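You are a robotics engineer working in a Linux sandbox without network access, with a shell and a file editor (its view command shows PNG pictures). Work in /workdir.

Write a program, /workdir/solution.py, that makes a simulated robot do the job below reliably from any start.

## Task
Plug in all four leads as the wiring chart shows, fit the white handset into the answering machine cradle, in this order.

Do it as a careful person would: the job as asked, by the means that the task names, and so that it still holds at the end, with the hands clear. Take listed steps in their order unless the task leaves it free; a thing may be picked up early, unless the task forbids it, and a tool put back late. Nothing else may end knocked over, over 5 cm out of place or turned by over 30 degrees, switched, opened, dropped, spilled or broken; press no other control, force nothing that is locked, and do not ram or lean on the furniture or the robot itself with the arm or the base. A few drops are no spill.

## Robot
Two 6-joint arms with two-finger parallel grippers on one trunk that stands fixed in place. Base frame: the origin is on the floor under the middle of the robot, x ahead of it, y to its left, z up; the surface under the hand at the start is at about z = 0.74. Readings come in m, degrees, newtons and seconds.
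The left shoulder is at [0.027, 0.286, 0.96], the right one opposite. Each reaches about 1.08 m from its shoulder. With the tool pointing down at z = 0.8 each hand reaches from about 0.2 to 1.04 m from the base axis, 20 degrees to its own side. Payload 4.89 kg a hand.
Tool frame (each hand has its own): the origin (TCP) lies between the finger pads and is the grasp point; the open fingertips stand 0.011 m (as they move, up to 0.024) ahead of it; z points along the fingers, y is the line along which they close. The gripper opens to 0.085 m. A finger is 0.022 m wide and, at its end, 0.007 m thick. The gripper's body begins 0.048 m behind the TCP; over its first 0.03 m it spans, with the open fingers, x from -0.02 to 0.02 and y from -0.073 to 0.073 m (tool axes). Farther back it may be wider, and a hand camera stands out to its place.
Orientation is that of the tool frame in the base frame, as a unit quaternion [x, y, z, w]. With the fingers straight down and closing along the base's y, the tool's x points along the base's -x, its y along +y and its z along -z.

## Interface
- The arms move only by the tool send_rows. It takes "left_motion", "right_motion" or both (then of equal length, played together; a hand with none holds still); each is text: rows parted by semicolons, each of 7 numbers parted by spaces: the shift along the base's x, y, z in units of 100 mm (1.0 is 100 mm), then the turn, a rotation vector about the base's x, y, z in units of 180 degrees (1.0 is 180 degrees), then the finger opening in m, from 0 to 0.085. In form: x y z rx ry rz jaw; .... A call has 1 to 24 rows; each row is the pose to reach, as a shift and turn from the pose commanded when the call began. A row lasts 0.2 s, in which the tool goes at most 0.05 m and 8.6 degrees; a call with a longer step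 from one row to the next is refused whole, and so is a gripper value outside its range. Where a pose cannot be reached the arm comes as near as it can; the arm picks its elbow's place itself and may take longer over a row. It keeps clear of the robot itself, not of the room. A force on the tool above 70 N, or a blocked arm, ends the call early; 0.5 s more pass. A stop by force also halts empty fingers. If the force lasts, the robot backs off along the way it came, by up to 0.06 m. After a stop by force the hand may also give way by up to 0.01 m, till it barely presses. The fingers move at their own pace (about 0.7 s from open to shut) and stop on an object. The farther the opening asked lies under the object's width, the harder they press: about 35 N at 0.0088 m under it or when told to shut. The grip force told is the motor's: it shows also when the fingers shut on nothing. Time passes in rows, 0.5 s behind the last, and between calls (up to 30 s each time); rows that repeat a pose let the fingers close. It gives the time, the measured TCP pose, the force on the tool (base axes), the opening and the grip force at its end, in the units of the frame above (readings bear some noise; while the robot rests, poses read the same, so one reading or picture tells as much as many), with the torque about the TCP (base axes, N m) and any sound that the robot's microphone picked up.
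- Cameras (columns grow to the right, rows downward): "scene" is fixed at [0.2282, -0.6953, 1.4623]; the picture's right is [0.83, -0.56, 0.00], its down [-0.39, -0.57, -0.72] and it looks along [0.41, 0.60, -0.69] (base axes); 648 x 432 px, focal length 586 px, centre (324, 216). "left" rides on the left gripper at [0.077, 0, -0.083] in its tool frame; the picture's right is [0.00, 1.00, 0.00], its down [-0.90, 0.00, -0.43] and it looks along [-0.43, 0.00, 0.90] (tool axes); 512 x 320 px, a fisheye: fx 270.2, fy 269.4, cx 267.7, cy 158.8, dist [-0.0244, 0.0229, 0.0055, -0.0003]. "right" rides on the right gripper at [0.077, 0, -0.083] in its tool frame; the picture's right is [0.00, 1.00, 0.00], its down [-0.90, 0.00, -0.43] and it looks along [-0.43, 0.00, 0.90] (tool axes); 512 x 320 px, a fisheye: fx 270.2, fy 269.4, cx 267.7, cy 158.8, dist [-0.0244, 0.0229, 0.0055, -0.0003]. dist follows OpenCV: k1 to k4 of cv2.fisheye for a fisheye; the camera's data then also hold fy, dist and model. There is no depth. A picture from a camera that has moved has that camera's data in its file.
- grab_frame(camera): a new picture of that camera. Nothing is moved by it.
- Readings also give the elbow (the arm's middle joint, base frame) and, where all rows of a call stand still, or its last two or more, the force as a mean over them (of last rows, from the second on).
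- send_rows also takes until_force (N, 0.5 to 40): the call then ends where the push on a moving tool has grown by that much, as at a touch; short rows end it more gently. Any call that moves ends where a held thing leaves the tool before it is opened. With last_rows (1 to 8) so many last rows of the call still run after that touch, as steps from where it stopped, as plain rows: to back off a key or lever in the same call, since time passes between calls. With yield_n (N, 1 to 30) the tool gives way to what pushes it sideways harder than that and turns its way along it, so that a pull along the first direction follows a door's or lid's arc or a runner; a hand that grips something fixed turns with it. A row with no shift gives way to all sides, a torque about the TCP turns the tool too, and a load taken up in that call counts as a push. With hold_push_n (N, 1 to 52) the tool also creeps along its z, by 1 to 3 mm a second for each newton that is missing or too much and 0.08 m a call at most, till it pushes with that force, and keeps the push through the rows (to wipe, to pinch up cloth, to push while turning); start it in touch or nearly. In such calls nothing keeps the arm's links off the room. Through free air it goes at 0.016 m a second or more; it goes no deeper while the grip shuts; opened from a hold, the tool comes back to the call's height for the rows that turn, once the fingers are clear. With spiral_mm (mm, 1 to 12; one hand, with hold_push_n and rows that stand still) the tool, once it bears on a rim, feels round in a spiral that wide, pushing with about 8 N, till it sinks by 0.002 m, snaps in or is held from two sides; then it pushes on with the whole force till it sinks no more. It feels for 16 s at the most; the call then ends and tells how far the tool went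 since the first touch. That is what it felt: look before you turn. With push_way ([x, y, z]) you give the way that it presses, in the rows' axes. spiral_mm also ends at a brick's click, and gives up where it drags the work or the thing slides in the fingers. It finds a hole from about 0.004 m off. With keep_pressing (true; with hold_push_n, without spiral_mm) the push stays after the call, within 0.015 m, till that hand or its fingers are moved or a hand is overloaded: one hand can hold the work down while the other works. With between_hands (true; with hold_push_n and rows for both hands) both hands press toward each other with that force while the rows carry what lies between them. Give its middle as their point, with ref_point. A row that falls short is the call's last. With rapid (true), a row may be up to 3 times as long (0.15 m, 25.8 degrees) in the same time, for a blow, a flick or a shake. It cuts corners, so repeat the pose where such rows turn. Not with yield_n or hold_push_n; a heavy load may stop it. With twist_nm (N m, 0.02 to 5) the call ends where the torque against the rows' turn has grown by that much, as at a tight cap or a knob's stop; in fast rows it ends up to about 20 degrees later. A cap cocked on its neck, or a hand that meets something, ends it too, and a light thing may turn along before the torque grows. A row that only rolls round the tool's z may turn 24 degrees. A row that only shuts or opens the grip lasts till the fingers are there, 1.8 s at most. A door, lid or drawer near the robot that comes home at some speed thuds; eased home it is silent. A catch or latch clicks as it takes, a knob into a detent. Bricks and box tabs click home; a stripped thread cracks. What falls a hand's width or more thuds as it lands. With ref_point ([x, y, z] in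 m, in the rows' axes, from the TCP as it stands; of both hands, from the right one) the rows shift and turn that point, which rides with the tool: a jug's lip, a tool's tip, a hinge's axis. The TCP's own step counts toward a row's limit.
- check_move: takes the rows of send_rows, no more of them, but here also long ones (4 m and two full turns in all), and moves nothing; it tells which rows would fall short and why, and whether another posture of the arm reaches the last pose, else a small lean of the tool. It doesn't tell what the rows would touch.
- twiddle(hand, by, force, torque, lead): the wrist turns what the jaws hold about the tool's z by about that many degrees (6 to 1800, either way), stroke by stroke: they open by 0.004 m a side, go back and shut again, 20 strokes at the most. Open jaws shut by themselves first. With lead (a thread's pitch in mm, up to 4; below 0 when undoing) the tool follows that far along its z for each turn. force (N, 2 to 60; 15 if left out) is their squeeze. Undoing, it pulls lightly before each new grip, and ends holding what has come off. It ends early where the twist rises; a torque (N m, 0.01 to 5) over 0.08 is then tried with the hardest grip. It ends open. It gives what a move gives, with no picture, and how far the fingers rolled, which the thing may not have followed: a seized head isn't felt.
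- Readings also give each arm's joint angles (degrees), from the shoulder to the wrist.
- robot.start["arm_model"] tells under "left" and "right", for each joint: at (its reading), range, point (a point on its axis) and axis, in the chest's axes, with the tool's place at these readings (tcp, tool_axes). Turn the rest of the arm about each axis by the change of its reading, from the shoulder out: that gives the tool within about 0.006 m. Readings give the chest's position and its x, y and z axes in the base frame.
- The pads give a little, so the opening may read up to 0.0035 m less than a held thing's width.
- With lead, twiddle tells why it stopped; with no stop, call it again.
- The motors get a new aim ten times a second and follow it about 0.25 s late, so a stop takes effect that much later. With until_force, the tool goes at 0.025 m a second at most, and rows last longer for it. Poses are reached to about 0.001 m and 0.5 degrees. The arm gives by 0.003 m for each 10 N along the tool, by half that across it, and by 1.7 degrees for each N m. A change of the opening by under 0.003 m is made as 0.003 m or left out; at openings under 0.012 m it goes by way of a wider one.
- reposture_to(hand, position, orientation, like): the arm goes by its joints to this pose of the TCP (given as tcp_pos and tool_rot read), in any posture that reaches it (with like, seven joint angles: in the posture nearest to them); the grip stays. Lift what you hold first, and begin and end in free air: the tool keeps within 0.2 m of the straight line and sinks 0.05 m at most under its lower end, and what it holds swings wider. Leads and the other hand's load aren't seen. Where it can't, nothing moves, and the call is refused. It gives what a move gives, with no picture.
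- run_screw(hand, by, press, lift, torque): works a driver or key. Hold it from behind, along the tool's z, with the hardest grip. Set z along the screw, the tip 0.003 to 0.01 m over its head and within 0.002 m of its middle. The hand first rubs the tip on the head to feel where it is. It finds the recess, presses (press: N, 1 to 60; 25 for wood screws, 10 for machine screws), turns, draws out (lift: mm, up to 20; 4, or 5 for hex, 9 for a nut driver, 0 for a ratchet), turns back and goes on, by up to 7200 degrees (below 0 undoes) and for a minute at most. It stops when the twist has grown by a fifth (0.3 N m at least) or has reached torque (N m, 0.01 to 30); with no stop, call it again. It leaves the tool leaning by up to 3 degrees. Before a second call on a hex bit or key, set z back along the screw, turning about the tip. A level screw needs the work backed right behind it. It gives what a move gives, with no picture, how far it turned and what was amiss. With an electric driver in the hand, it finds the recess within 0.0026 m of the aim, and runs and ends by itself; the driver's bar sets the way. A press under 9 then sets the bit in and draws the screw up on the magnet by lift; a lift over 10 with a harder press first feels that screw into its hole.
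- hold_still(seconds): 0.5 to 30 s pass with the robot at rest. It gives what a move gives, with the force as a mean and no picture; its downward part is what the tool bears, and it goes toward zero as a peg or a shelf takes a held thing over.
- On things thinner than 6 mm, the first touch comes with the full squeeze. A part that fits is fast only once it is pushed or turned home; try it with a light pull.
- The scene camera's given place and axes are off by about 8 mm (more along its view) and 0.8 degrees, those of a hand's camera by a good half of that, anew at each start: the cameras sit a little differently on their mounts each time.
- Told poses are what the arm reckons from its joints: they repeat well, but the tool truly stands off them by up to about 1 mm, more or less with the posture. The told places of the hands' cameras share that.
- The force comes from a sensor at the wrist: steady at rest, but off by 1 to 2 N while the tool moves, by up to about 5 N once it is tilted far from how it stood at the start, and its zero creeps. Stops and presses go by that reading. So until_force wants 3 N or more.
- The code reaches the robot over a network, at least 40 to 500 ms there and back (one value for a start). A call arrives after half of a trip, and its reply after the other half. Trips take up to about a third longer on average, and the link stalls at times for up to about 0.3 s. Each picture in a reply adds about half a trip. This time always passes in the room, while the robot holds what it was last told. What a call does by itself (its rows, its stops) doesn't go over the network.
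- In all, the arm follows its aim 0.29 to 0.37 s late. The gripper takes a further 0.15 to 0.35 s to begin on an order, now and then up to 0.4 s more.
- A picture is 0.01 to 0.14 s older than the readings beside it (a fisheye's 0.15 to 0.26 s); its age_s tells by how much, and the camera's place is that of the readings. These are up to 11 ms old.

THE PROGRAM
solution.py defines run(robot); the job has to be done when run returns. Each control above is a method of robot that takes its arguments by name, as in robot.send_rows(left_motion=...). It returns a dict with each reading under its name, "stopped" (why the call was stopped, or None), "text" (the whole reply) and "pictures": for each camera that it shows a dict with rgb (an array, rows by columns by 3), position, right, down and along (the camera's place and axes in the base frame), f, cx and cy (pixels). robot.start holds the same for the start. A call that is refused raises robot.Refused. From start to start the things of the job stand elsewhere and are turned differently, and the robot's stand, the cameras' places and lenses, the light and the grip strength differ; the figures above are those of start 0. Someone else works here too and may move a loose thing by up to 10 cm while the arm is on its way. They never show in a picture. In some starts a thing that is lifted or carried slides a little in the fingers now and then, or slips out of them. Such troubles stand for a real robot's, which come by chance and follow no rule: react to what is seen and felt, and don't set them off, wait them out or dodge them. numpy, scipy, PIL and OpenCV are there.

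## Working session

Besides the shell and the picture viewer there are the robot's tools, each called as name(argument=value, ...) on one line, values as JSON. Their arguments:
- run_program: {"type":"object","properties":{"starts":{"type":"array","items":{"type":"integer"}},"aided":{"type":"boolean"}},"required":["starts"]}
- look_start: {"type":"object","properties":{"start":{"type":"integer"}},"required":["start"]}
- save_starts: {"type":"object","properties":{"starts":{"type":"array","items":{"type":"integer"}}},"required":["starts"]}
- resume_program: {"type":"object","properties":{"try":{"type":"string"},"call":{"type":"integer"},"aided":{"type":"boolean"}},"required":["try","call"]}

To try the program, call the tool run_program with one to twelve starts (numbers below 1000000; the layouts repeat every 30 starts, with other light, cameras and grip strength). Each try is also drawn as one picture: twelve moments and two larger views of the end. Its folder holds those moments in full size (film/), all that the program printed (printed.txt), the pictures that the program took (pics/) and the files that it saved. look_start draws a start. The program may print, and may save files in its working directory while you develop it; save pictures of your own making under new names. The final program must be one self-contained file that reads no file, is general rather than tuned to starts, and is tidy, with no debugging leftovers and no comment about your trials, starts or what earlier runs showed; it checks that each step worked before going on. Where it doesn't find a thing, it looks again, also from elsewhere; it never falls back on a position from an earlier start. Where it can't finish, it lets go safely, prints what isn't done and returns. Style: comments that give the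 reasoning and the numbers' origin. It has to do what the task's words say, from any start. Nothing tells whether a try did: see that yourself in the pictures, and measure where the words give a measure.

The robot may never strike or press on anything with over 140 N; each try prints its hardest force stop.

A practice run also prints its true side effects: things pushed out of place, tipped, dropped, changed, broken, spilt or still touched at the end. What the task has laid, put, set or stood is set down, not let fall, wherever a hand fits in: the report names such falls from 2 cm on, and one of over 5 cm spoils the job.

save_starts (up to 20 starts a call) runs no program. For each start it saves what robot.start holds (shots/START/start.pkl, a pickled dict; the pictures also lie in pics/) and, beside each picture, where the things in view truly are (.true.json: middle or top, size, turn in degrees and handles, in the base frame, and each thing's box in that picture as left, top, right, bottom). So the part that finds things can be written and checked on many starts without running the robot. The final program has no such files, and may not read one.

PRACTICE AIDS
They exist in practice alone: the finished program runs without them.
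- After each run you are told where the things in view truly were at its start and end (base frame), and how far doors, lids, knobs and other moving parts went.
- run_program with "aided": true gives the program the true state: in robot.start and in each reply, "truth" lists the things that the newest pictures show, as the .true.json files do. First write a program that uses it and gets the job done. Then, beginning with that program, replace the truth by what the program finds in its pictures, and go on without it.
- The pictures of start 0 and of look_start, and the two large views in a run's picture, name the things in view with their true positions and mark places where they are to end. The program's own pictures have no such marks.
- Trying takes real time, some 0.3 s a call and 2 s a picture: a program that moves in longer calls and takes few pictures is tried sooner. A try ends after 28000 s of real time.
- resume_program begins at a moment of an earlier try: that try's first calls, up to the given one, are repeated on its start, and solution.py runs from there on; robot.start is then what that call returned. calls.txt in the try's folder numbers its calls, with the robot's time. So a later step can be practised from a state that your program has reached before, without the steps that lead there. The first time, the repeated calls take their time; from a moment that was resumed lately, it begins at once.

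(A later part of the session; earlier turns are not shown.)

```bash
cd /workdir; ls; ls dev runs; wc -l dev/*.py; cat dev/proto.py
```

```text
dev
pics
runs
shots
solution.py
start0
view
dev:
ba0.py
base.py
cam.py
chk.py
kin.py
lg.py
mont.py
montage.py
proto.py
truths.py

runs:
003_start0
004_start0
005_start0
006_start14
006_start24
006_start26
006_start6
007_start1
007_start13
007_start19
007_start2
007_start21
007_start28
007_start3
007_start5
   35 dev/ba0.py
   39 dev/base.py
   36 dev/cam.py
    9 dev/chk.py
   44 dev/kin.py
   13 dev/lg.py
   15 dev/mont.py
   10 dev/montage.py
  200 dev/proto.py
   13 dev/truths.py
  414 total
import time, pickle
import numpy as np, cv2
from scipy.spatial.transform import Rotation as Rot
np.set_printoptions(precision=4,suppress=True,linewidth=200)
DOWN = np.diag([-1.,1,-1])
def axes(ang):
    return Rot.from_euler('ZXY',[ang[0],ang[2],-ang[1]],degrees=True).as_matrix()@DOWN
def angles(R):
    a=Rot.from_matrix(R@DOWN).as_euler('ZXY',degrees=True); return np.array([a[0],-a[2],a[1]])
def head(y): return np.array([np.cos(np.radians(y)),np.sin(np.radians(y)),0])
LOG=[]
class Hand:
    def __init__(s,robot,h):
        s.r=robot; s.h=h; s.last=robot.start; s.jaw=.085; s.sync()
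        st=robot.start; m=st['arm_model'][h]; use=[0,1,3,4,5,6]
        s.at=np.radians(m['at'])[use]; s.rng=np.radians(m['range'])[use]
        c=np.array(st['chest position'])
        s.pt=np.array(m['point'])[use]+c; s.ax=np.array(m['axis'])[use]; s.ax/=np.linalg.norm(s.ax,axis=1)[:,None]
        s.p0=np.array(m['tcp'])+c; s.R0=Rot.from_matrix(np.array(m['tool_axes']).T).as_matrix()
    def fk(s,q):
        R=np.eye(3); t=np.zeros(3); P=[];A=[]
        for k in range(6):
            P.append(R@s.pt[k]+t); A.append(R@s.ax[k])
            r=Rot.from_rotvec(s.ax[k]*(q[k]-s.at[k])).as_matrix()
            t=t+R@(s.pt[k]-r@s.pt[k]); R=R@r
        return R@s.p0+t,R@s.R0,np.array(P),np.array(A)
    def bend(s,p,ang):
        q=s.at.copy(); R=axes(ang)
        for it in range(60):
            pp,RR,P,A=s.fk(q)
            e=np.r_[p-pp,.3*Rot.from_matrix(R@RR.T).as_rotvec()]
            if np.linalg.norm(e)<1e-3: return np.degrees(q[2])
            J=np.vstack([np.cross(A,pp-P).T,.3*A.T])
            dq=np.linalg.solve(J.T@J+1e-3*np.eye(6),J.T@e)
            q=np.clip(q+dq*min(1,.3/np.abs(dq).max()),s.rng[:,0],s.rng[:,1])
        return 0
    @property
    def pos(s): return np.array(s.last[s.h+'_tcp_pos'])
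    @property
    def rot(s): return Rot.from_quat(s.last[s.h+'_tool_rot']).as_matrix()
    def sync(s): s.p=s.pos; s.a=angles(s.rot)
    def go(s,*way,jaw=None,step=.045,hold=0,fine=False,**kw):
        if jaw is not None: s.jaw=jaw
        rows=[]; p,a=s.p,s.a
        for q,b in way:
            q=p if q is None else np.array(q,float); b=a if b is None else np.array(b,float)
            d=np.linalg.norm(q-p); n=max(1,int(np.ceil(max(d/step,np.linalg.norm(b-a)/8))))
            rows+=[(p+(q-p)*(k+1)/n,a+(b-a)*(k+1)/n) for k in range(n)]
            if fine and q is not None and d>.006 and np.array_equal(q,way[-1][0]): rows.insert(-1,(q-(q-p)/d*.004,b))
            p,a=q,b
        rows+=[(p,a)]*hold or ([] if rows else [(p,a)])
        heard=[]
        while rows:
            part,rows=rows[:24],rows[24:]; R=axes(s.a)
            txt=';'.join(' '.join(f'{v:.5f}' for v in [*((q-s.p)*10),*(Rot.from_matrix(axes(b)@R.T).as_rotvec()/np.pi),s.jaw]) for q,b in part)
            s.last=r=s.r.send_rows(**{s.h+'_motion':txt},**kw)
            extra=[l[:150] for l in r['text'].split('\n') if not l.startswith(('left_','right_','chest','clock','left j','right j'))]
            if r['stopped']:
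                if "row's line" in r['stopped']:
                    u=part[-1][0]-s.p; u/=np.linalg.norm(u); s.p=s.p+u*((s.pos-s.p)@u)
                    if np.linalg.norm(s.pos-s.p)>.004 or np.abs(part[-1][1]-s.a).max()>.1: s.sync()
                else: s.sync()
                rows=[]
            else:
                s.p,s.a=part[-1]
                if 'out of reach' in r['text'] or (np.linalg.norm(s.pos-s.p)>.004 and np.linalg.norm(r[s.h+'_ft_force'])<4): s.sync()
                elif np.linalg.norm(r[s.h+'_ft_force'])<3: s.p=s.p+.25*(s.pos-s.p)
            print(f'   {r["clock"]} {s.h} {"fine" if fine else ""} err',np.round((s.pos-s.p)*1000,1),np.round(angles(s.rot)-s.a,1),'F',r.get(s.h+'_mean force',r[s.h+'_ft_force']),'gap',r[s.h+'_finger_gap'],r[s.h+'_grip_force'],[e.replace("the force on the tool changed by as much as was asked","FORCE")[:110] for e in extra])
        return s.last
    def look(s,tag='',cam=None):
        r=s.r.grab_frame(camera=cam or s.h)
        LOG.append((tag,cam or s.h,r,{k:v for k,v in s.last.items() if k!='pictures'}))
        return r
SOCK=dict(LINE=0,DSL=-.125,PHONE=-.195,R12=-.265,TEL=-.378,P6=-.442,B12=-.555,B6=-.625)
LEAN=15
class Job:
    def __init__(s,robot):
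        s.r=robot; s.L=Hand(robot,'left'); s.R=Hand(robot,'right'); s.T=robot.start['truth']
        s.cr=np.array([t for t in s.T if 'cradle' in t['name']][0]['top']); s.face=s.cr[0]-.039
        s.active=None
    def sock(s,n): return np.array([s.face,s.cr[1]+.390+SOCK[n],.788])
    def use(s,h):
        if s.active is not h:
            o=s.R if h is s.L else s.L
            o.go(([*o.p[:2],max(o.p[2],1.0)],None),([.33,.48 if o is s.L else -.48,1.1],(0,0,0)))
            s.active=h
        return h
    def truth(s,h,tag):
        s.T=h.look(tag)['truth']; return s.T
    def free(s,col):
        return sorted([t for t in s.T if t['name']==col+' plug' and not(t['centre'][2]>.775 and t['centre'][0]>s.face-.03)],key=lambda t:-t['centre'][1])
    def dump(s,tag):
        print('##',tag,' '.join(f"{t['name'][:3]}({t['centre'][0]-s.face:.3f},{t['centre'][1]-s.cr[1]:.3f},{t['centre'][2]:.3f},{(t['yaw']+270)%360-180:.0f},{t['tilt']})" for t in s.T if 'plug' in t['name'] or 'handset' in t['name']))
    def survey(s,h,y,tag='survey'):
        s.use(h); h.go(([*h.p[:2],max(h.p[2],.93)],None),([s.face-.17,y,.95],(0,-10,0)),jaw=.085,hold=1); s.truth(h,tag); s.dump(tag)
    def near(s,P):
        return min([t for t in s.T if t['name']==P['name']],key=lambda t:np.linalg.norm(np.array(t['centre'])-P['centre']))
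    def pick(s,h,P):
        s.use(h)
        yaw=(P['yaw']+270)%360-180; c=np.array(P['centre'])
        for k in range(3):
            yaw=(P['yaw']+270)%360-180; c=np.array(P['centre'])
            h.go(([*h.p[:2],max(h.p[2],.885)],None),([*(c+head(yaw)*.03)[:2],.885],(yaw,10,0)),jaw=.028,hold=1); s.truth(h,'top'); P=s.near(P)
            yaw=(P['yaw']+270)%360-180; c=np.array(P['centre']); tcp=c-head(yaw)*(.0063-(.001 if 'black' in P['name'] else 0)); tcp[2]+=.7665-.746
            z=axes((yaw,LEAN,0))[:,2]
            h.go((tcp-z*.065,(yaw,LEAN,0)),hold=1); s.truth(h,'pre'); Q=s.near(P)
            if np.linalg.norm(np.array(Q['centre'])-P['centre'])<.002: break
            print('## MOVED'); P=Q
        h.go((tcp-z*.003,None),step=.005,until_force=4); h.go((tcp-[0,0,.004],None),step=.004,until_force=4); print('touch z',h.pos[2])
        h.go((h.p+[0,0,.0015],None)); h.go(jaw=0,hold=2); s.truth(h,'gripped'); s.held(h,P)
        return P
    def arm(s,P,goal):
        c=np.array(P['centre']); yaw=(P['yaw']+270)%360-180
        return max((s.L,s.R),key=lambda h:min(h.bend(c+[0,0,.08],(yaw,LEAN,0)),h.bend(c+head(yaw)*.03+[0,0,.14],(yaw,10,0)),h.bend(goal+[-.015,0,.05],(0,LEAN,0)))+(15 if h is s.active else 0))
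    def shift(s,P,dx,dy,yaw):
        goal=np.array([s.face+dx,s.cr[1]+dy,.7665]); h=s.arm(P,goal); print('#### shift',h.h)
        s.pick(h,P)
        h.go((h.p+[0,0,.02],None),(goal+[0,0,.02],(yaw,LEAN,0)),step=.01,until_force=10); s.truth(h,'carried'); s.held(h,P)
        h.go((goal-[0,0,.004],None),step=.004,until_force=4); h.go((h.p+[0,0,.001],None)); h.go(jaw=.028,hold=2); h.go(([*h.p[:2],.885],None))
    def calib(s,h,y):
        s.use(h); sg=1 if h is s.L else -1
        for dx,dy,z,ang in ((-.13,0,.93,(0,20,0)),(-.10,sg*.10,.89,(-sg*35,20,0)),(-.10,-sg*.02,.89,(sg*30,20,0)),(-.06,sg*.05,.835,(0,25,0)),(-.07,sg*.05,.90,(0,0,0)),(-.09,sg*.05,.88,(0,20,sg*20))):
            h.go(([s.face+dx,s.cr[1]+y+dy,z],ang),hold=2,jaw=.085); s.truth(h,'calib')
        h.go(jaw=0,hold=2); s.truth(h,'shut')
    def held(s,h,P):
        Q=min([t for t in s.T if t['name']==P['name']],key=lambda t:np.linalg.norm(np.array(t['centre'])-h.pos-[0,0,-.02]))
        o=Rot.from_euler('z',-h.a[0],degrees=True).apply(np.array(Q['centre'])-h.pos)
        print('## inhand',np.round(o*1000,1),round((Q['yaw']+270-h.a[0])%360-180),Q['tilt'])
        return o
    def plug(s,P,name,via=()):
        S=s.sock(name); c=np.array(P['centre']); yaw=(P['yaw']+270)%360-180
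        h=s.arm(P,S)
        print('#### plug',name,h.h)
        P=s.pick(h,P); half=.023 if 'black' in P['name'] else .025
        o=np.array([.0063,0,-.0205]); at=S-o-[half,0,0]
        r=h.go(([*h.p[:2],.80 if via else .83],None),*[([s.face+x,s.cr[1]+y,.80],(a,LEAN,0)) for x,y,a in via],([at[0]-.025,at[1],.83],(0,LEAN,0)),(at-[.02,0,0],None),hold=1,step=.02,until_force=12)
        s.truth(h,'held'); o2=s.held(h,P)
        if r['stopped'] or np.linalg.norm(o2-o)>.008:
            print('## LOST'); h.go((h.p+[0,0,.05],None),jaw=.03); return False
        if np.linalg.norm(o2-o)>.0018: at=S-o2-[half,0,0]; print('## SLID')
        h.go((at-[.006,0,0],None)); s.truth(h,'near')
        h.go((at+[.02,0,0],None),step=.004,until_force=8); print('depth',(h.pos-at)*1000)
        h.go((h.p+[.03,0,0],None),step=.004,until_force=30); print('depth',(h.pos-at)*1000); s.truth(h,'home')
        h.go(jaw=.03,hold=2); s.truth(h,'open'); h.go((h.p+[-.012,0,.05],None),step=.01,until_force=8); h.go(([h.p[0]-.02,h.p[1],.90],None))
        return True
    def lead(s,col,which,names,first=None):
        y=np.mean([s.sock(n)[1] for n in names]); h=s.L if y>-.02 else s.R
        s.survey(h,y); F=s.free(col); F=F[:2] if which==0 else F[-2:]
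        if first is None: first=0 if s.sock(names[0])[1]-F[1]['centre'][1]>F[0]['centre'][1]-s.sock(names[1])[1] else 1
        for k in range(2):
            if s.plug(F[first],names[first]): break
            s.survey(h,y); F=s.free(col); F=F[:2] if which==0 else F[-2:]
        for k in range(2):
            s.survey(s.active,np.clip(y,-.1,.5) if s.active is s.L else np.clip(y,-.5,.1)); F=s.free(col)
            if s.plug(F[0] if which==0 else F[-1],names[1-first]): break
    def handset(s): return [t for t in s.T if 'handset' in t['name']][0]
    def park(s):
        h=s.use(s.R); H=s.handset(); c=np.array(H['centre'])
        for dx,dy in ((-.12,.1),(-.12,-.1),(.05,0)):
            h.go(([c[0]+dx,c[1]+dy,1.0],(0,0,0)),hold=1); s.truth(h,'handset far')
        H=s.handset(); c=np.array(H['centre'])
        psi=(H['yaw']+270)%360-180; k=min(range(-2,3),key=lambda k:max(abs(psi-90*k),abs(90*k))); a=psi-90*k
        h.go(([c[0],c[1],.97],(a,0,0)),hold=1); s.truth(h,'handset top'); s.dump('hs'); c=np.array(s.handset()['centre'])
        h.go(([c[0],c[1],.92],None),hold=1); s.truth(h,'handset pre')
        h.go(([c[0],c[1],.875],None)); h.go(jaw=0,hold=2); s.truth(h,'handset gripped')
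        spot=[s.face-.12,s.cr[1]-.42]
        h.go(([c[0],c[1],.89],None),([min(c[0],s.face-.07),c[1],.89],None),([*spot,.89],(-90*k,0,0)),step=.03,hold=1); s.truth(h,'handset held'); s.dump('hs held')
        h.go(([*spot,.865],None),step=.004,until_force=4); h.go(jaw=.085,hold=2); h.go(([*spot,.97],None)); s.truth(h,'handset parked'); s.dump('parked')
    def cradle(s):
        h=s.use(s.R); A=(0,25,0)
        h.go(([*h.p[:2],.97],None),(s.cr+[-.02,0,.10],A),hold=1,jaw=.085); s.truth(h,'cradle')
        c=np.array(s.handset()['centre']); h.go(([*h.p[:2],.97],None),([c[0]-.03,c[1],.97],A),hold=1); s.truth(h,'handset top2')
        H=s.handset(); c=np.array(H['centre']); psi=(H['yaw']+270)%360-180
        h.go(([c[0]-.02,c[1],.92],(psi,25,0)),hold=1); s.truth(h,'handset pre2'); c=np.array(s.handset()['centre'])
        h.go(([c[0]-.005,c[1],.875],None)); h.go(jaw=0,hold=2); s.truth(h,'handset gripped2')
        over=s.cr+[-.005,0,.135+.030]
        h.go(([*h.p[:2],1.0],None),([*over[:2],1.0],A),(over,None),step=.03,hold=1,fine=True); s.truth(h,'handset over'); s.dump('over'); print(h.pos-s.handset()['centre'])
        h.go((over-[0,0,.06],None),step=.004,until_force=5); s.truth(h,'handset in'); s.dump('in'); print(h.pos-over)
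        h.go((h.p-[0,0,.02],None),step=.004,until_force=20); s.truth(h,'handset pushed'); s.dump('pushed'); print(h.pos-over)
        h.go(jaw=.085,hold=2); h.go((h.p+[-.04,0,.07],None)); s.truth(h,'handset done'); s.dump('done')
def run(robot):
    J=Job(robot); t=time.time()
    try:
        J.dump('start'); J.park()
        J.calib(J.R,-.1); J.calib(J.L,.22)
        J.lead('grey',0,('LINE','DSL'))
        J.survey(J.L,J.cr[1]+.2); F=J.free('black')
        if F[1]['centre'][0]>J.face-.2: J.shift(F[1],-.225,max(.19,F[1]['centre'][1]-J.cr[1]),-20)
        J.lead('green',0,('PHONE','TEL'))
        J.lead('black',1,('P6','B6'))
        J.survey(J.R,J.cr[1]+.05); F=J.free('black')
        J.plug(min(F,key=lambda t:t['centre'][0]),'B12',via=[(-.24,0.1,-45),(-.24,-.22,-45)])
        for k in range(2):
            J.survey(J.active,J.cr[1]+.05); F=J.free('black')
            if not F or J.plug(F[0],'R12'): break
        J.survey(J.R,J.cr[1],'end')
        J.cradle()
        J.R.go(([.33,-.48,1.1],(0,0,0)))
    finally:
        pickle.dump(LOG,open('log.pkl','wb')); print('real',time.time()-t)
```

```bash
cd /workdir; cat dev/cam.py dev/ba0.py dev/mont.py dev/lg.py; nproc; free -g
```

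```text
import numpy as np, cv2, pickle
from scipy.spatial.transform import Rotation as Rot
class View:
    def __init__(s,pic,fix=None):
        s.pic=pic; s.rgb=np.asarray(pic['rgb'])
        A=Rot.from_matrix(np.array([pic['right'],pic['down'],pic['along']],float).T).as_matrix()
        s.c0=np.array(pic['position'],float); s.A0=A
        s.fx=pic['f']; s.fy=pic.get('fy',pic['f']); s.cx=pic['cx']; s.cy=pic['cy']
        s.k=np.array(pic['dist']) if pic.get('model')=='fisheye' else None
        s.set(np.zeros(6) if fix is None else fix)
    def set(s,fix):
        s.c=s.c0+s.A0@fix[:3]; s.A=s.A0@Rot.from_rotvec(fix[3:6]).as_matrix(); return s
    def px(s,P):
        q=(np.asarray(P)-s.c)@s.A
        if s.k is None: m=1/np.maximum(q[...,2],1e-6)
        else:
            r=np.maximum(np.hypot(q[...,0],q[...,1]),1e-9); t=np.arctan2(r,q[...,2]); u=t*t
            m=t*(1+u*(s.k[0]+u*(s.k[1]+u*(s.k[2]+u*s.k[3]))))/r
        return np.stack([s.fx*q[...,0]*m+s.cx,s.fy*q[...,1]*m+s.cy],-1)
    def ray(s,uv):
        uv=np.asarray(uv,float); x=(uv[...,0]-s.cx)/s.fx; y=(uv[...,1]-s.cy)/s.fy
        if s.k is None: d=np.stack([x,y,np.ones_like(x)],-1)
        else:
            r=np.maximum(np.hypot(x,y),1e-9); t=r.copy()
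            for _ in range(12):
                u=t*t; t=r/(1+u*(s.k[0]+u*(s.k[1]+u*(s.k[2]+u*s.k[3]))))
            d=np.stack([x/r*np.sin(t),y/r*np.sin(t),np.cos(t)],-1)
        d=d@s.A.T
        return d/np.linalg.norm(d,axis=-1,keepdims=True)
    def hit(s,uv,axis,val):
        d=s.ray(uv); return s.c+d*((val-s.c[axis])/d[...,axis])[...,None]
    def sample(s,P,img=None,interp=cv2.INTER_LINEAR):
        uv=s.px(P).astype(np.float32)
        return cv2.remap(s.rgb if img is None else img,uv[...,0],uv[...,1],interp)
def grid(o,u,v,nu,nv):
    return np.asarray(o,float)+np.arange(nu)[None,:,None]*np.asarray(u,float)+np.arange(nv)[:,None,None]*np.asarray(v,float)
import sys; sys.path.insert(0,'/workdir/dev')
from cam import *
from scipy.optimize import least_squares
np.set_printoptions(precision=2,suppress=True,linewidth=200)
L=pickle.load(open('/workdir/runs/003_start0/log.pkl','rb'))
Y=np.array([.3085,.182,.112,.0415,-.072,-.136,-.249,-.319]); rect=[1,1,1,0,1,0,0,0]
def find(v,P,isrect,res=.00025,rad=.004):
    w,h=(.013,.0092) if isrect else (.0066,.0066)
    m=.004; n=int((w/2+m)/res); k=int((h/2+m)/res); r=int(rad/res)
    G=grid(P+[0,(n+r)*res,(k+r)*res],[0,-res,0],[0,0,-res],2*(n+r)+1,2*(k+r)+1)
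    uv=v.px(G)
    if uv.min()<0 or uv[...,0].max()>511 or uv[...,1].max()>319: return None
    im=v.sample(G,v.rgb.astype(np.float32).max(2),cv2.INTER_CUBIC)
    a,b=np.meshgrid(np.arange(-n,n+1)*res,np.arange(-k,k+1)*res)
    d=np.maximum(abs(a)-w/2,abs(b)-h/2) if isrect else np.hypot(a,b)-w/2
    T=np.tanh(d/.0007).astype(np.float32)
    C=cv2.matchTemplate(im,T,cv2.TM_CCOEFF_NORMED)
    j,i=np.unravel_index(C.argmax(),C.shape)
    if C.max()<.88 or min(i,j)==0 or max(i,j)==2*r: return None
    di=.5*(C[j,i-1]-C[j,i+1])/(C[j,i-1]-2*C[j,i]+C[j,i+1]); dj=.5*(C[j-1,i]-C[j+1,i])/(C[j-1,i]-2*C[j,i]+C[j+1,i])
    return v.px(P+[0,-(i+di-r)*res,-(j+dj-r)*res]),C.max()
if __name__=='__main__':
    obs=[]
    for i,(tag,cam,r,st) in enumerate(L):
        if cam!='left': continue
        v=View(r['pictures'][cam])
        for k in range(8):
            f=find(v,np.array([.80,Y[k],.786]),rect[k])
            if f: obs.append((v,k,f[0],i,f[1]))
    def res(x):
        return np.concatenate([(v.set(x[:6]).px(np.array([x[6],x[8+k],x[7]]))-uv)/.3 for v,k,uv,i,c in obs]+[x[:3]/.004,x[3:6]/.008])
    s=least_squares(res,np.r_[np.zeros(6),.8,.786,Y],loss='soft_l1',x_scale=.001)
    print(s.x[:3]*1000,np.degrees(s.x[3:6]),s.x[6:]*1000)
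    sd=np.sqrt(np.diag(np.linalg.inv(s.jac.T@s.jac)));print(sd*1000)
    for o,r in zip(obs,s.fun[:-6].reshape(-1,2)*.3): print(o[3],o[1],round(o[4],2),r)
import sys, cv2, numpy as np, os
def mont(files,out,cols=2,scale=1.0,crop=None):
    ims=[]
    for f in files:
        im=cv2.imread(f) if isinstance(f,str) else f
        if crop: im=im[crop[1]:crop[3],crop[0]:crop[2]]
        im=cv2.resize(im,None,fx=scale,fy=scale,interpolation=cv2.INTER_CUBIC)
        if isinstance(f,str): cv2.putText(im,os.path.basename(f),(3,14),0,.5,(0,0,255),1)
        ims.append(im)
    H=max(i.shape[0] for i in ims); W=max(i.shape[1] for i in ims)
    ims=[np.pad(i,((0,H-i.shape[0]),(0,W-i.shape[1]),(0,0))) for i in ims]
    while len(ims)%cols: ims.append(np.zeros_like(ims[0]))
    cv2.imwrite(out,np.vstack([np.hstack(ims[k:k+cols]) for k in range(0,len(ims),cols)]))
if __name__=='__main__':
    mont(sys.argv[4:],sys.argv[1],int(sys.argv[2]),float(sys.argv[3]))
import sys; sys.path.insert(0,'/workdir/dev')
from cam import *
from mont import mont
def show(run,sel,out,cols=3,scale=1.,crop=None,gamma=1.):
    L=pickle.load(open(f'/workdir/runs/{run}/log.pkl','rb')); ims=[]
    for i,(tag,cam,r,st) in enumerate(L):
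        if sel(i,tag,cam):
            im=r['pictures'][cam]['rgb'][:,:,::-1]
            if crop: im=im[crop[1]:crop[3],crop[0]:crop[2]]
            im=(255*(im/255.)**gamma).astype(np.uint8)
            im=cv2.resize(im,None,fx=scale,fy=scale,interpolation=cv2.INTER_CUBIC)
            cv2.putText(im,f'{i} {cam} {tag}',(3,14),0,.5,(0,0,255),1); ims.append(im)
    mont(ims,out,cols)
2
               total        used        free      shared  buff/cache   available
Mem:               3           0           3           0           0           3
Swap:              0           0           0
```

```bash
cd /workdir; for s in 1 2 3 5 13 19 21 28; do echo "=== $s"; grep -E '^## (MOVED|LOST|SLID)|^####|inhand|^depth' runs/007_start$s/printed.txt | tr '\n' '|' | sed 's/####/\n####/g' | sed 's/## inhand/ih/g; s/  */ /g' | cut -c1-230; echo; done
```

```text
=== 1

#### plug DSL left|ih [ 6.2 -0.6 -21.2] -1 90|ih [ 6. -0.7 -21.5] 0 90|depth [7.9 0.1 0. ]|depth [12.1 -0.2 0.3]|
#### plug LINE left|ih [ 6.6 -0. -21.4] 0 90|ih [ 6.8 -0.5 -20.5] 0 90|depth [ 4.6 -0.1 0.3]|depth [11.2 -0.3 0.5]|
#### shift left|ih [ 5.4 -0. -21. ] 0 90|ih [ 6.1 -0.8 -20.6] 0 90|
#### plug PHONE left|ih [ 6.2 -1.1 -21. ] 0 90|ih [ 6.2 -0.3 -20.8] 0 90|depth [ 1.5 -0.4 0.4]|depth [12.3 -0.2 0.5]|
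#### plug TEL left|ih [ 6.5 -0.9 -21.4] 0 90|ih [ 6.3 -0.4 -21.6] 0 90|depth [ 7.6 -0. 0.4]|depth [11.7 -0.4 0.4]|
#### plug P6 right|ih [ 5.2 0.3 -20.8] 0 90|ih [ 4.7 0.1 -20.4] 0 90|depth [ 3.3 -0.4 0.1]|depth [10.4 -0.4 -0.4]|
#### plug B6 right|ih [ 6. 0.4 -20.8] 0 90|ih [ 5.7 0. -20.6] 0 90|depth [ 7.2 -0.6 -0.2]|depth [10. -0.5 -0.2]|
#### plug B12 right|ih [ 5.8 -0. -20.3] 0 90|ih [ 5.6 0. -20.7] 0 90|depth [ 3.8 -0.4 0.5]|depth [ 9.2 -0.3 -0.2]|
#### plug R12 left|ih [ 5.4 0.7 -20.1] -1 90|ih [ 5.4 -0.4 -20.6] 0 90|depth [ 4.3 -0. -0.1]|depth [ 9.8 -0. -0.3]|

=== 2

#### plug DSL left|ih [ 8.3 -0.1 -23.9] 0 90|ih [ 8. -0.3 -23.4] 0 90|## SLID|depth [10. -0.6 0. ]|depth [12.8 -0.7 -0.2]|
#### plug LINE left|ih [ 6.8 0.2 -20.9] 0 90|ih [ 7.1 0.2 -21.2] 0 90|depth [ 6.8 -0.4 0.2]|depth [12.1 -0.2 0.1]|
#### shift left|ih [ 5.8 -0.4 -21.7] 0 90|ih [ 5.2 0.3 -21.8] 0 90|
#### plug PHONE left|ih [ 6.9 -0.1 -20.6] 0 90|ih [ 7.3 -0.3 -20.8] 0 90|depth [ 5.3 -0.3 0.3]|depth [11.6 -0.5 0. ]|
#### plug TEL left|ih [ 6.2 -0.7 -20.9] 0 90|ih [ 7. 0.2 -20.8] 0 90|depth [ 7.6 -0.5 0.2]|depth [12.1 -0.5 0.2]|
#### plug B6 right|ih [ 6. 0. -20.4] 0 90|ih [ 6.1 -0.8 -20.1] 0 90|depth [ 3.2 0. -0.2]|depth [11.4 0. -0.6]|
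#### plug P6 right|ih [ 5.9 -0.6 -20.2] 0 90|ih [ 6.3 -0.7 -19.5] 0 90|depth [ 4.1 -0.4 -0.4]|depth [11.3 -0.3 -1.1]|
#### plug B12 right|ih [ 6.5 0.8 -20.4] 0 90|ih [ 7.1 -0.2 -19.9] 0 90|depth [ 6.4 -0.1 -0.1]|depth [11.3 -0.1 -1.1]|
#### plug R12 left|ih [ 5.7 0.1 -20.9] 0 90|ih [ 5.1 0.5 -20.7] 0 90|depth [ 3.6 -0.7 0.2]|depth [10.7 -0.6 -0.3]|

=== 3

#### plug DSL left|ih [ 6.5 -1.1 -21. ] 0 90|ih [ 6.7 -0.4 -21.7] 0 99|depth [ 5.7 0.1 -1.3]|depth [13.2 0.2 0.2]|
#### plug LINE left|ih [ 6.8 -0.1 -21. ] 0 90|ih [ 7. -0.9 -21.3] 0 90|depth [1.3 0.1 0. ]|depth [11.8 0.4 0.2]|
#### shift left|ih [ 5.2 -0.9 -21.1] 0 90|ih [ 5.5 -0.5 -20.7] 0 90|
#### plug PHONE left|ih [ 6.6 -0.5 -20.9] 0 90|ih [ 6. -0.5 -20.6] 0 90|depth [7. 0.2 0.2]|depth [12.4 0.1 0.1]|
#### plug TEL left|ih [ 6.1 -1.2 -20.9] 0 90|ih [ 5.3 -0.1 -20.7] 0 90|depth [8. 0.1 0.4]|depth [13.3 -0.2 0.3]|
#### plug P6 right|ih [ 6. -0.2 -21.4] 0 90|ih [ 5.3 -0.1 -20.9] 0 90|depth [ 4. -0.6 -0.1]|depth [11.2 -0.6 -0.2]|
#### plug B6 right|ih [ 5.6 0. -21.3] 1 90|ih [ 6.2 0. -21.2] 0 90|depth [ 4.7 -0.3 0.2]|depth [ 9.3 -0.5 0. ]|
#### plug B12 left|ih [ 6.3 -1.1 -21.1] 0 90|ih [ 4.7 -0.5 -19.7] 0 94|## SLID|depth [ 4.7 -0.2 -1.3]|depth [ 9.5 -0.7 -0.5]|
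#### plug R12 left|ih [ 5.7 0.9 -21.1] -1 90|ih [ 4.3 -0.1 -20.3] 0 90|## SLID|depth [ 4.8 -0.1 0.4]|depth [9.4 0.1 0.1]|

=== 5

#### plug DSL left|ih [ 6. 0.9 -20.7] 0 90|ih [ 6.6 0.6 -20.5] 0 90|depth [ 5.5 -0.2 -0.3]|depth [12.1 -0.4 -0.2]|
#### plug LINE left|ih [ 6.7 0.5 -20.8] -1 90|ih [ 6.5 1.1 -20.4] 0 93|depth [ 6.6 -0.3 -0.8]|depth [11.6 -0.2 -0.2]|
#### shift left|ih [ 5.3 -0.1 -20.6] 0 90|ih [ 4.9 0.3 -20.7] 0 90|
#### plug PHONE left|ih [ 6.6 0.9 -21.2] 0 90|ih [ 6.2 0.9 -21.3] 0 93|depth [ 6.3 -0.4 -0.3]|depth [11.9 -0.3 0.1]|
#### plug TEL left|ih [ 6.7 1.1 -20.7] 0 90|ih [ 7.1 0.5 -20.8] 0 90|depth [ 9.1 -0.4 -0.4]|depth [11.5 -0.4 -0.1]|
#### plug P6 right|ih [ 6.1 -0.4 -21.3] 0 90|ih [ 5.9 0.5 -21. ] 0 90|depth [5.7 0.2 0.5]|depth [ 9.5 0.1 -0.1]|
#### plug B6 right|ih [ 6.5 -0.6 -21.4] 0 90|ih [ 6. 0.4 -20.5] 0 90|depth [5.7 0.1 0.4]|depth [11. -0. -0.5]|
#### plug B12 right|ih [ 4.7 -0.1 -22.1] 0 90|ih [ 5.3 0.2 -20.2] 0 93|depth [ 3.7 0. -1.3]|depth [11. 0.2 -1. ]|
#### plug R12 left|ih [ 5.4 -0.7 -20.9] 0 90|ih [ 5.1 0.9 -20.8] 0 90|depth [5.7 0.2 0. ]|depth [10.9 -0.4 -0.8]|

=== 13

#### plug LINE left|ih [ 6.3 -0.1 -20.9] 1 90|ih [ 5.7 0.4 -21.5] 0 91|depth [ 2.1 -0.3 0.3]|depth [13.2 -0.2 0.8]|
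#### plug DSL left|ih [ 6.5 -0.6 -21.6] 0 90|ih [ 7.1 -0.4 -21.5] 0 93|depth [ 5.6 -0.3 0. ]|depth [12.8 -0.3 0.8]|
#### shift left|ih [ 5.2 -0. -21.4] 0 90|ih [ 5.5 -0.1 -21. ] 0 90|
#### plug PHONE left|ih [ 6.2 0.5 -21.3] 0 90|ih [ 5.5 0.5 -20.8] 0 90|depth [ 3.2 -0.4 0.6]|depth [13.5 -0.4 0.4]|
#### plug TEL left|ih [ 6.5 0. -21.6] 0 90|ih [ 6.1 -0.1 -21.6] 0 90|depth [ 2.5 -0.2 0.7]|depth [13.7 -0.9 0.6]|
#### plug P6 right|ih [ 5.9 0. -21.3] 0 90|ih [ 6.4 0.3 -20.7] 0 90|depth [ 3.1 -0.5 -0.2]|depth [12. -0.4 -0.5]|
#### plug B6 right|ih [ 6.2 -0.1 -21.4] 0 90|ih [ 6.2 -0.1 -20.9] 0 90|depth [ 3.2 -0.4 -0.2]|depth [10.4 -0.4 -0.4]|
#### plug B12 right|ih [ 5.4 -0.7 -21.6] 0 90|ih [ 5.5 -0.6 -20.8] 0 92|depth [ 4.1 -0.5 -0.8]|depth [11.9 -0.3 -0.3]|
#### plug R12 left|ih [ 5.9 0.6 -21.3] -1 90|ih [ 5.3 -0.2 -21.4] 0 90|depth [ 4.6 -0.5 0.3]|depth [10.9 -0.4 0. ]|

=== 19

#### plug DSL left|ih [ 7.7 0.1 -21.3] 0 90|ih [ 7.5 0.2 -21.5] 0 90|depth [ 1.2 -0.3 0.3]|depth [11.7 -0.7 0.5]|
#### plug LINE left|ih [ 7. 0.3 -22.3] 0 90|ih [ 6.3 -0.1 -22.7] 0 90|## SLID|depth [ 7.3 -0.3 -0.6]|depth [12.4 -0.4 -0.6]|
#### shift left|ih [ 5.6 -0.4 -21.4] 0 90|ih [ 5.3 -0.3 -20.9] 0 90|
#### plug PHONE left|ih [ 7.6 0.7 -22.2] 0 90|ih [ 7.4 0.1 -22. ] 0 90|## SLID|depth [ 7.4 -0.5 -0.5]|depth [12.8 -0.6 -0.1]|
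#### plug TEL right|ih [ 7. -0.3 -21.5] 0 90|ih [ 7.6 0.3 -21.7] 0 90|depth [ 1.9 -0. 0.5]|depth [11.6 0.3 0.9]|
#### plug B6 right|ih [ 6.2 -0.1 -20.7] 0 90|ih [ 5.9 -0.3 -19.1] 0 94|depth [ 4.3 0. -1.8]|depth [10.2 0. -1.4]|
#### plug P6 right|ih [ 5.1 -0.4 -21.1] 0 90|ih [ 5.3 0. -20.5] 0 90|depth [ 6.4 0. -0.2]|depth [10.5 0.3 -0.4]|
#### plug B12 right|ih [ 5.3 -0. -20.8] 0 90|ih [ 5.2 -0.2 -20.2] 0 90|depth [4.6 0.1 0. ]|depth [11.7 0. -0.5]|
#### plug R12 right|ih [ 6.1 0.5 -21.9] 0 90|ih [ 6.6 0.4 -21.2] 0 90|depth [4.2 0.3 0. ]|depth [10.6 0.2 0.3]|

=== 21

#### plug DSL left|ih [ 7.2 0.8 -20.6] 0 90|ih [ 7.5 0.6 -20.5] 0 90|depth [ 6.7 -0.4 -0.3]|depth [11.5 -0.5 -0.2]|
#### plug LINE left|ih [ 6.2 -0.1 -20.5] 0 90|ih [ 5.9 -0.3 -19.7] 0 90|depth [ 6.8 -0.3 -0.4]|depth [12.7 -0.4 -0.7]|
#### shift left|ih [ 5.3 0.2 -20.6] 0 90|ih [ 5.3 -0.2 -20.7] 0 90|
#### plug PHONE left|ih [ 5.5 0.1 -20.3] 0 90|ih [ 5.7 0.5 -21.8] 0 97|depth [ 2.7 -0.5 -1.1]|depth [ 8.6 -0.5 0. ]|
#### plug TEL left|ih [ 6.5 0.2 -20.5] 0 90|ih [ 6.8 0. -20.5] 0 90|depth [ 6.4 -0.2 -0.2]|depth [12. -0.6 -0.1]|
#### plug B6 right|ih [ 6. 0.4 -21.1] 0 90|ih [ 5.8 0.3 -20.4] 0 90|depth [4.3 0. 0.1]|depth [11.7 -0.1 -0.2]|
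#### plug P6 right|ih [ 5.6 -0.1 -20.7] 0 90|ih [ 6. -0.2 -21.1] 0 90|depth [ 2.5 0.2 -0.4]|depth [11.8 0. -0.6]|
#### plug B12 right|ih [ 6.3 -0.2 -20.8] 0 90|ih [ 6.2 -0.4 -19.7] 0 93|depth [ 3. 0. -1.]|depth [11.9 0. -1.7]|
#### plug R12 left|ih [ 5.2 -0.3 -20.4] -1 90|ih [ 4.5 -0.1 -20.7] 0 90|## SLID|depth [ 4.4 -0.1 -0.5]|depth [ 9.7 -0.5 -0.5]|

=== 28

#### plug DSL left|ih [ 6.4 0.4 -21.1] 0 90|ih [ 7.4 0.6 -20.8] 0 90|depth [ 0.7 -1. 0.2]|depth [11.7 -1.1 0.2]|
#### plug LINE left|ih [ 5.3 0.9 -21.4] 0 90|ih [ 4.5 1. -20.7] 0 90|## SLID|depth [ 5.4 -0.3 0.1]|depth [12. -0.4 0. ]|
#### shift left|ih [ 5.5 0.7 -21.1] 0 90|ih [ 6.4 0.3 -21.1] 0 90|
#### plug PHONE left|ih [ 6.8 1. -21.6] 0 90|ih [ 6.5 0.3 -21.4] 0 90|depth [ 1.8 -1.1 0.3]|depth [12.9 -1.1 0.6]|
#### plug TEL left|ih [ 6.9 1. -21.2] 0 90|ih [ 7.7 0.5 -20.7] 0 90|depth [-2.4 0.4 -0.8]|depth [11. -1.3 0.1]|
#### plug B6 right|ih [ 6.3 0.2 -20.8] -1 90|ih [ 5.9 -0.2 -20.6] -1 90|depth [ 5.2 -0.2 0.2]|depth [11.6 -0.5 -0.5]|
#### plug P6 right|ih [ 11.5 -0.6 -25.3] -1 95|ih [ 11.8 -0.1 -24.4] -1 95|## SLID|depth [ 8.9 -1.1 -0.1]|depth [17.1 -0.9 0. ]|
#### plug B12 right|ih [ 6.1 -0.5 -20.9] 0 90|ih [ 6.1 0.3 -20.1] 0 90|depth [ 2.8 -0.4 -0.2]|depth [11.6 -0.1 -0.5]|
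#### plug R12 left|ih [ 6. -0.1 -22. ] 0 90|ih [ 5. 0.6 -21.5] 0 90|depth [ 7.7 -0.9 0.3]|depth [11.5 -1.2 -0.1]|
```

```bash
cd /workdir; ls runs/007_start28; grep -E '^##' runs/007_start28/printed.txt | grep -v inhand | cut -c1-420
```

```text
calls.txt
film
film.png
log.pkl
pics
printed.txt
solution.py
## start gre(-0.086,0.458,0.746,-22,90) gre(-0.113,0.391,0.746,-22,90) gre(-0.094,0.046,0.746,15,90) gre(-0.080,-0.025,0.746,13,90) bla(-0.128,0.164,0.746,-27,90) bla(-0.160,0.100,0.746,-27,90) bla(-0.175,-0.074,0.747,-36,89) bla(-0.212,-0.137,0.746,-32,90) whi(-0.045,-0.248,0.814,-22,0)
## hs gre(-0.086,0.458,0.746,-22,90) gre(-0.113,0.391,0.746,-22,90) gre(-0.094,0.046,0.746,15,90) gre(-0.080,-0.025,0.746,13,90) bla(-0.128,0.164,0.746,-27,90) bla(-0.160,0.100,0.746,-27,90) bla(-0.175,-0.074,0.747,-36,89) bla(-0.212,-0.137,0.746,-32,90) whi(-0.045,-0.248,0.814,-22,0)
## hs held gre(-0.086,0.458,0.746,-22,90) gre(-0.113,0.391,0.746,-22,90) gre(-0.094,0.046,0.746,15,90) gre(-0.080,-0.025,0.746,13,90) bla(-0.128,0.164,0.746,-27,90) bla(-0.160,0.100,0.746,-27,90) bla(-0.175,-0.074,0.747,-36,89) bla(-0.212,-0.137,0.746,-32,90) whi(-0.120,-0.420,0.829,-1,0)
## parked gre(-0.086,0.458,0.746,-22,90) gre(-0.113,0.391,0.746,-22,90) gre(-0.094,0.046,0.746,15,90) gre(-0.080,-0.025,0.746,13,90) bla(-0.128,0.164,0.746,-27,90) bla(-0.160,0.100,0.746,-27,90) bla(-0.175,-0.074,0.747,-36,89) bla(-0.212,-0.137,0.746,-32,90) whi(-0.119,-0.420,0.814,-1,0)
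## survey gre(-0.086,0.458,0.746,-22,90) gre(-0.113,0.391,0.746,-22,90) gre(-0.094,0.046,0.746,15,90) gre(-0.080,-0.025,0.746,13,90) bla(-0.128,0.164,0.746,-27,90) bla(-0.160,0.100,0.746,-27,90) bla(-0.175,-0.074,0.747,-36,89) bla(-0.212,-0.137,0.746,-32,90) whi(-0.119,-0.420,0.814,-1,0)
#### plug DSL left
## survey gre(-0.079,0.450,0.746,47,90) gre(-0.013,0.265,0.788,0,91) gre(-0.094,0.046,0.746,15,90) gre(-0.080,-0.025,0.746,13,90) bla(-0.128,0.164,0.746,-27,90) bla(-0.160,0.100,0.746,-27,90) bla(-0.175,-0.074,0.747,-36,89) bla(-0.212,-0.137,0.746,-32,90) whi(-0.119,-0.420,0.814,-1,0)
#### plug LINE left
## SLID
## survey gre(-0.013,0.390,0.788,0,91) gre(-0.013,0.265,0.788,0,91) gre(-0.094,0.046,0.746,15,90) gre(-0.080,-0.025,0.746,13,90) bla(-0.128,0.164,0.746,-27,90) bla(-0.160,0.100,0.746,-27,90) bla(-0.175,-0.074,0.747,-36,89) bla(-0.212,-0.137,0.746,-32,90) whi(-0.119,-0.420,0.814,-1,0)
#### shift left
## survey gre(-0.013,0.390,0.788,0,91) gre(-0.013,0.265,0.788,0,91) gre(-0.094,0.046,0.746,15,90) gre(-0.080,-0.025,0.746,13,90) bla(-0.151,0.181,0.746,-54,90) bla(-0.215,0.176,0.746,-43,90) bla(-0.175,-0.074,0.747,-36,89) bla(-0.212,-0.137,0.746,-32,90) whi(-0.119,-0.420,0.814,-1,0)
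#### plug PHONE left
## survey gre(-0.013,0.390,0.788,0,91) gre(-0.013,0.265,0.788,0,91) gre(-0.013,0.195,0.787,0,92) gre(-0.064,-0.027,0.746,-39,90) bla(-0.151,0.181,0.746,-54,90) bla(-0.215,0.176,0.746,-43,90) bla(-0.145,0.021,0.747,-68,88) bla(-0.211,-0.132,0.746,-65,90) whi(-0.119,-0.420,0.814,-1,0)
#### plug TEL left
## survey gre(-0.013,0.390,0.788,0,91) gre(-0.013,0.265,0.788,0,91) gre(-0.013,0.195,0.788,0,91) gre(-0.013,0.012,0.788,0,91) bla(-0.151,0.181,0.746,-54,90) bla(-0.215,0.176,0.746,-43,90) bla(-0.104,0.014,0.759,-52,98) bla(-0.211,-0.131,0.746,-69,90) whi(-0.119,-0.420,0.814,-1,0)
#### plug B6 right
## survey gre(-0.013,0.390,0.788,0,91) gre(-0.013,0.265,0.788,0,91) gre(-0.013,0.194,0.788,1,91) gre(-0.013,0.012,0.788,0,91) bla(-0.151,0.181,0.746,-54,90) bla(-0.215,0.176,0.746,-43,90) bla(-0.102,0.001,0.758,-44,103) bla(-0.015,-0.235,0.788,-1,91) whi(-0.119,-0.420,0.814,-1,0)
#### plug P6 right
## SLID
## survey gre(-0.013,0.390,0.788,0,91) gre(-0.013,0.265,0.788,0,91) gre(-0.013,0.194,0.788,2,90) gre(-0.013,0.012,0.788,0,91) bla(-0.151,0.181,0.746,-54,90) bla(-0.215,0.176,0.746,-43,90) bla(-0.053,-0.042,0.752,-39,65) bla(-0.015,-0.235,0.788,-1,91) whi(-0.119,-0.420,0.814,-1,0)
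#### plug B12 right
## survey gre(-0.013,0.390,0.788,0,91) gre(-0.013,0.265,0.788,0,91) gre(-0.013,0.194,0.788,2,90) gre(-0.013,0.012,0.788,0,91) bla(-0.191,0.053,0.746,90,90) bla(-0.015,-0.165,0.788,0,91) bla(-0.053,-0.042,0.752,-39,65) bla(-0.015,-0.235,0.788,-1,91) whi(-0.119,-0.420,0.814,-1,0)
#### plug R12 left
## end gre(-0.013,0.390,0.788,0,91) gre(-0.013,0.265,0.788,0,91) gre(-0.013,0.194,0.788,2,90) gre(-0.013,0.012,0.788,0,91) bla(-0.015,0.124,0.787,1,92) bla(-0.015,-0.165,0.788,-1,91) bla(-0.053,-0.042,0.752,-39,65) bla(-0.015,-0.235,0.788,-1,91) whi(-0.119,-0.420,0.814,-1,0)
## over gre(-0.013,0.390,0.788,0,91) gre(-0.013,0.265,0.788,0,91) gre(-0.013,0.194,0.788,2,90) gre(-0.013,0.012,0.788,0,91) bla(-0.015,0.124,0.787,1,92) bla(-0.015,-0.165,0.788,-1,91) bla(-0.053,-0.042,0.752,-39,65) bla(-0.015,-0.235,0.788,-1,91) whi(0.039,0.000,0.928,0,0)
## in gre(-0.013,0.390,0.788,0,91) gre(-0.013,0.265,0.788,0,91) gre(-0.013,0.194,0.788,2,90) gre(-0.013,0.012,0.788,0,91) bla(-0.015,0.124,0.787,1,92) bla(-0.015,-0.165,0.788,-1,91) bla(-0.053,-0.042,0.752,-39,65) bla(-0.015,-0.235,0.788,-1,91) whi(0.039,0.000,0.898,0,0)
## pushed gre(-0.013,0.390,0.788,0,91) gre(-0.013,0.265,0.788,0,91) gre(-0.013,0.194,0.788,2,90) gre(-0.013,0.012,0.788,0,91) bla(-0.015,0.124,0.787,1,92) bla(-0.015,-0.165,0.788,-1,91) bla(-0.053,-0.042,0.752,-39,65) bla(-0.015,-0.235,0.788,-1,91) whi(0.039,0.000,0.898,0,1)
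## done gre(-0.013,0.390,0.788,0,91) gre(-0.013,0.265,0.788,0,91) gre(-0.013,0.194,0.788,2,90) gre(-0.013,0.012,0.788,0,91) bla(-0.015,0.124,0.787,1,92) bla(-0.015,-0.165,0.788,-1,91) bla(-0.053,-0.042,0.752,-39,65) bla(-0.015,-0.235,0.788,-1,91) whi(0.038,0.000,0.898,0,0)
```

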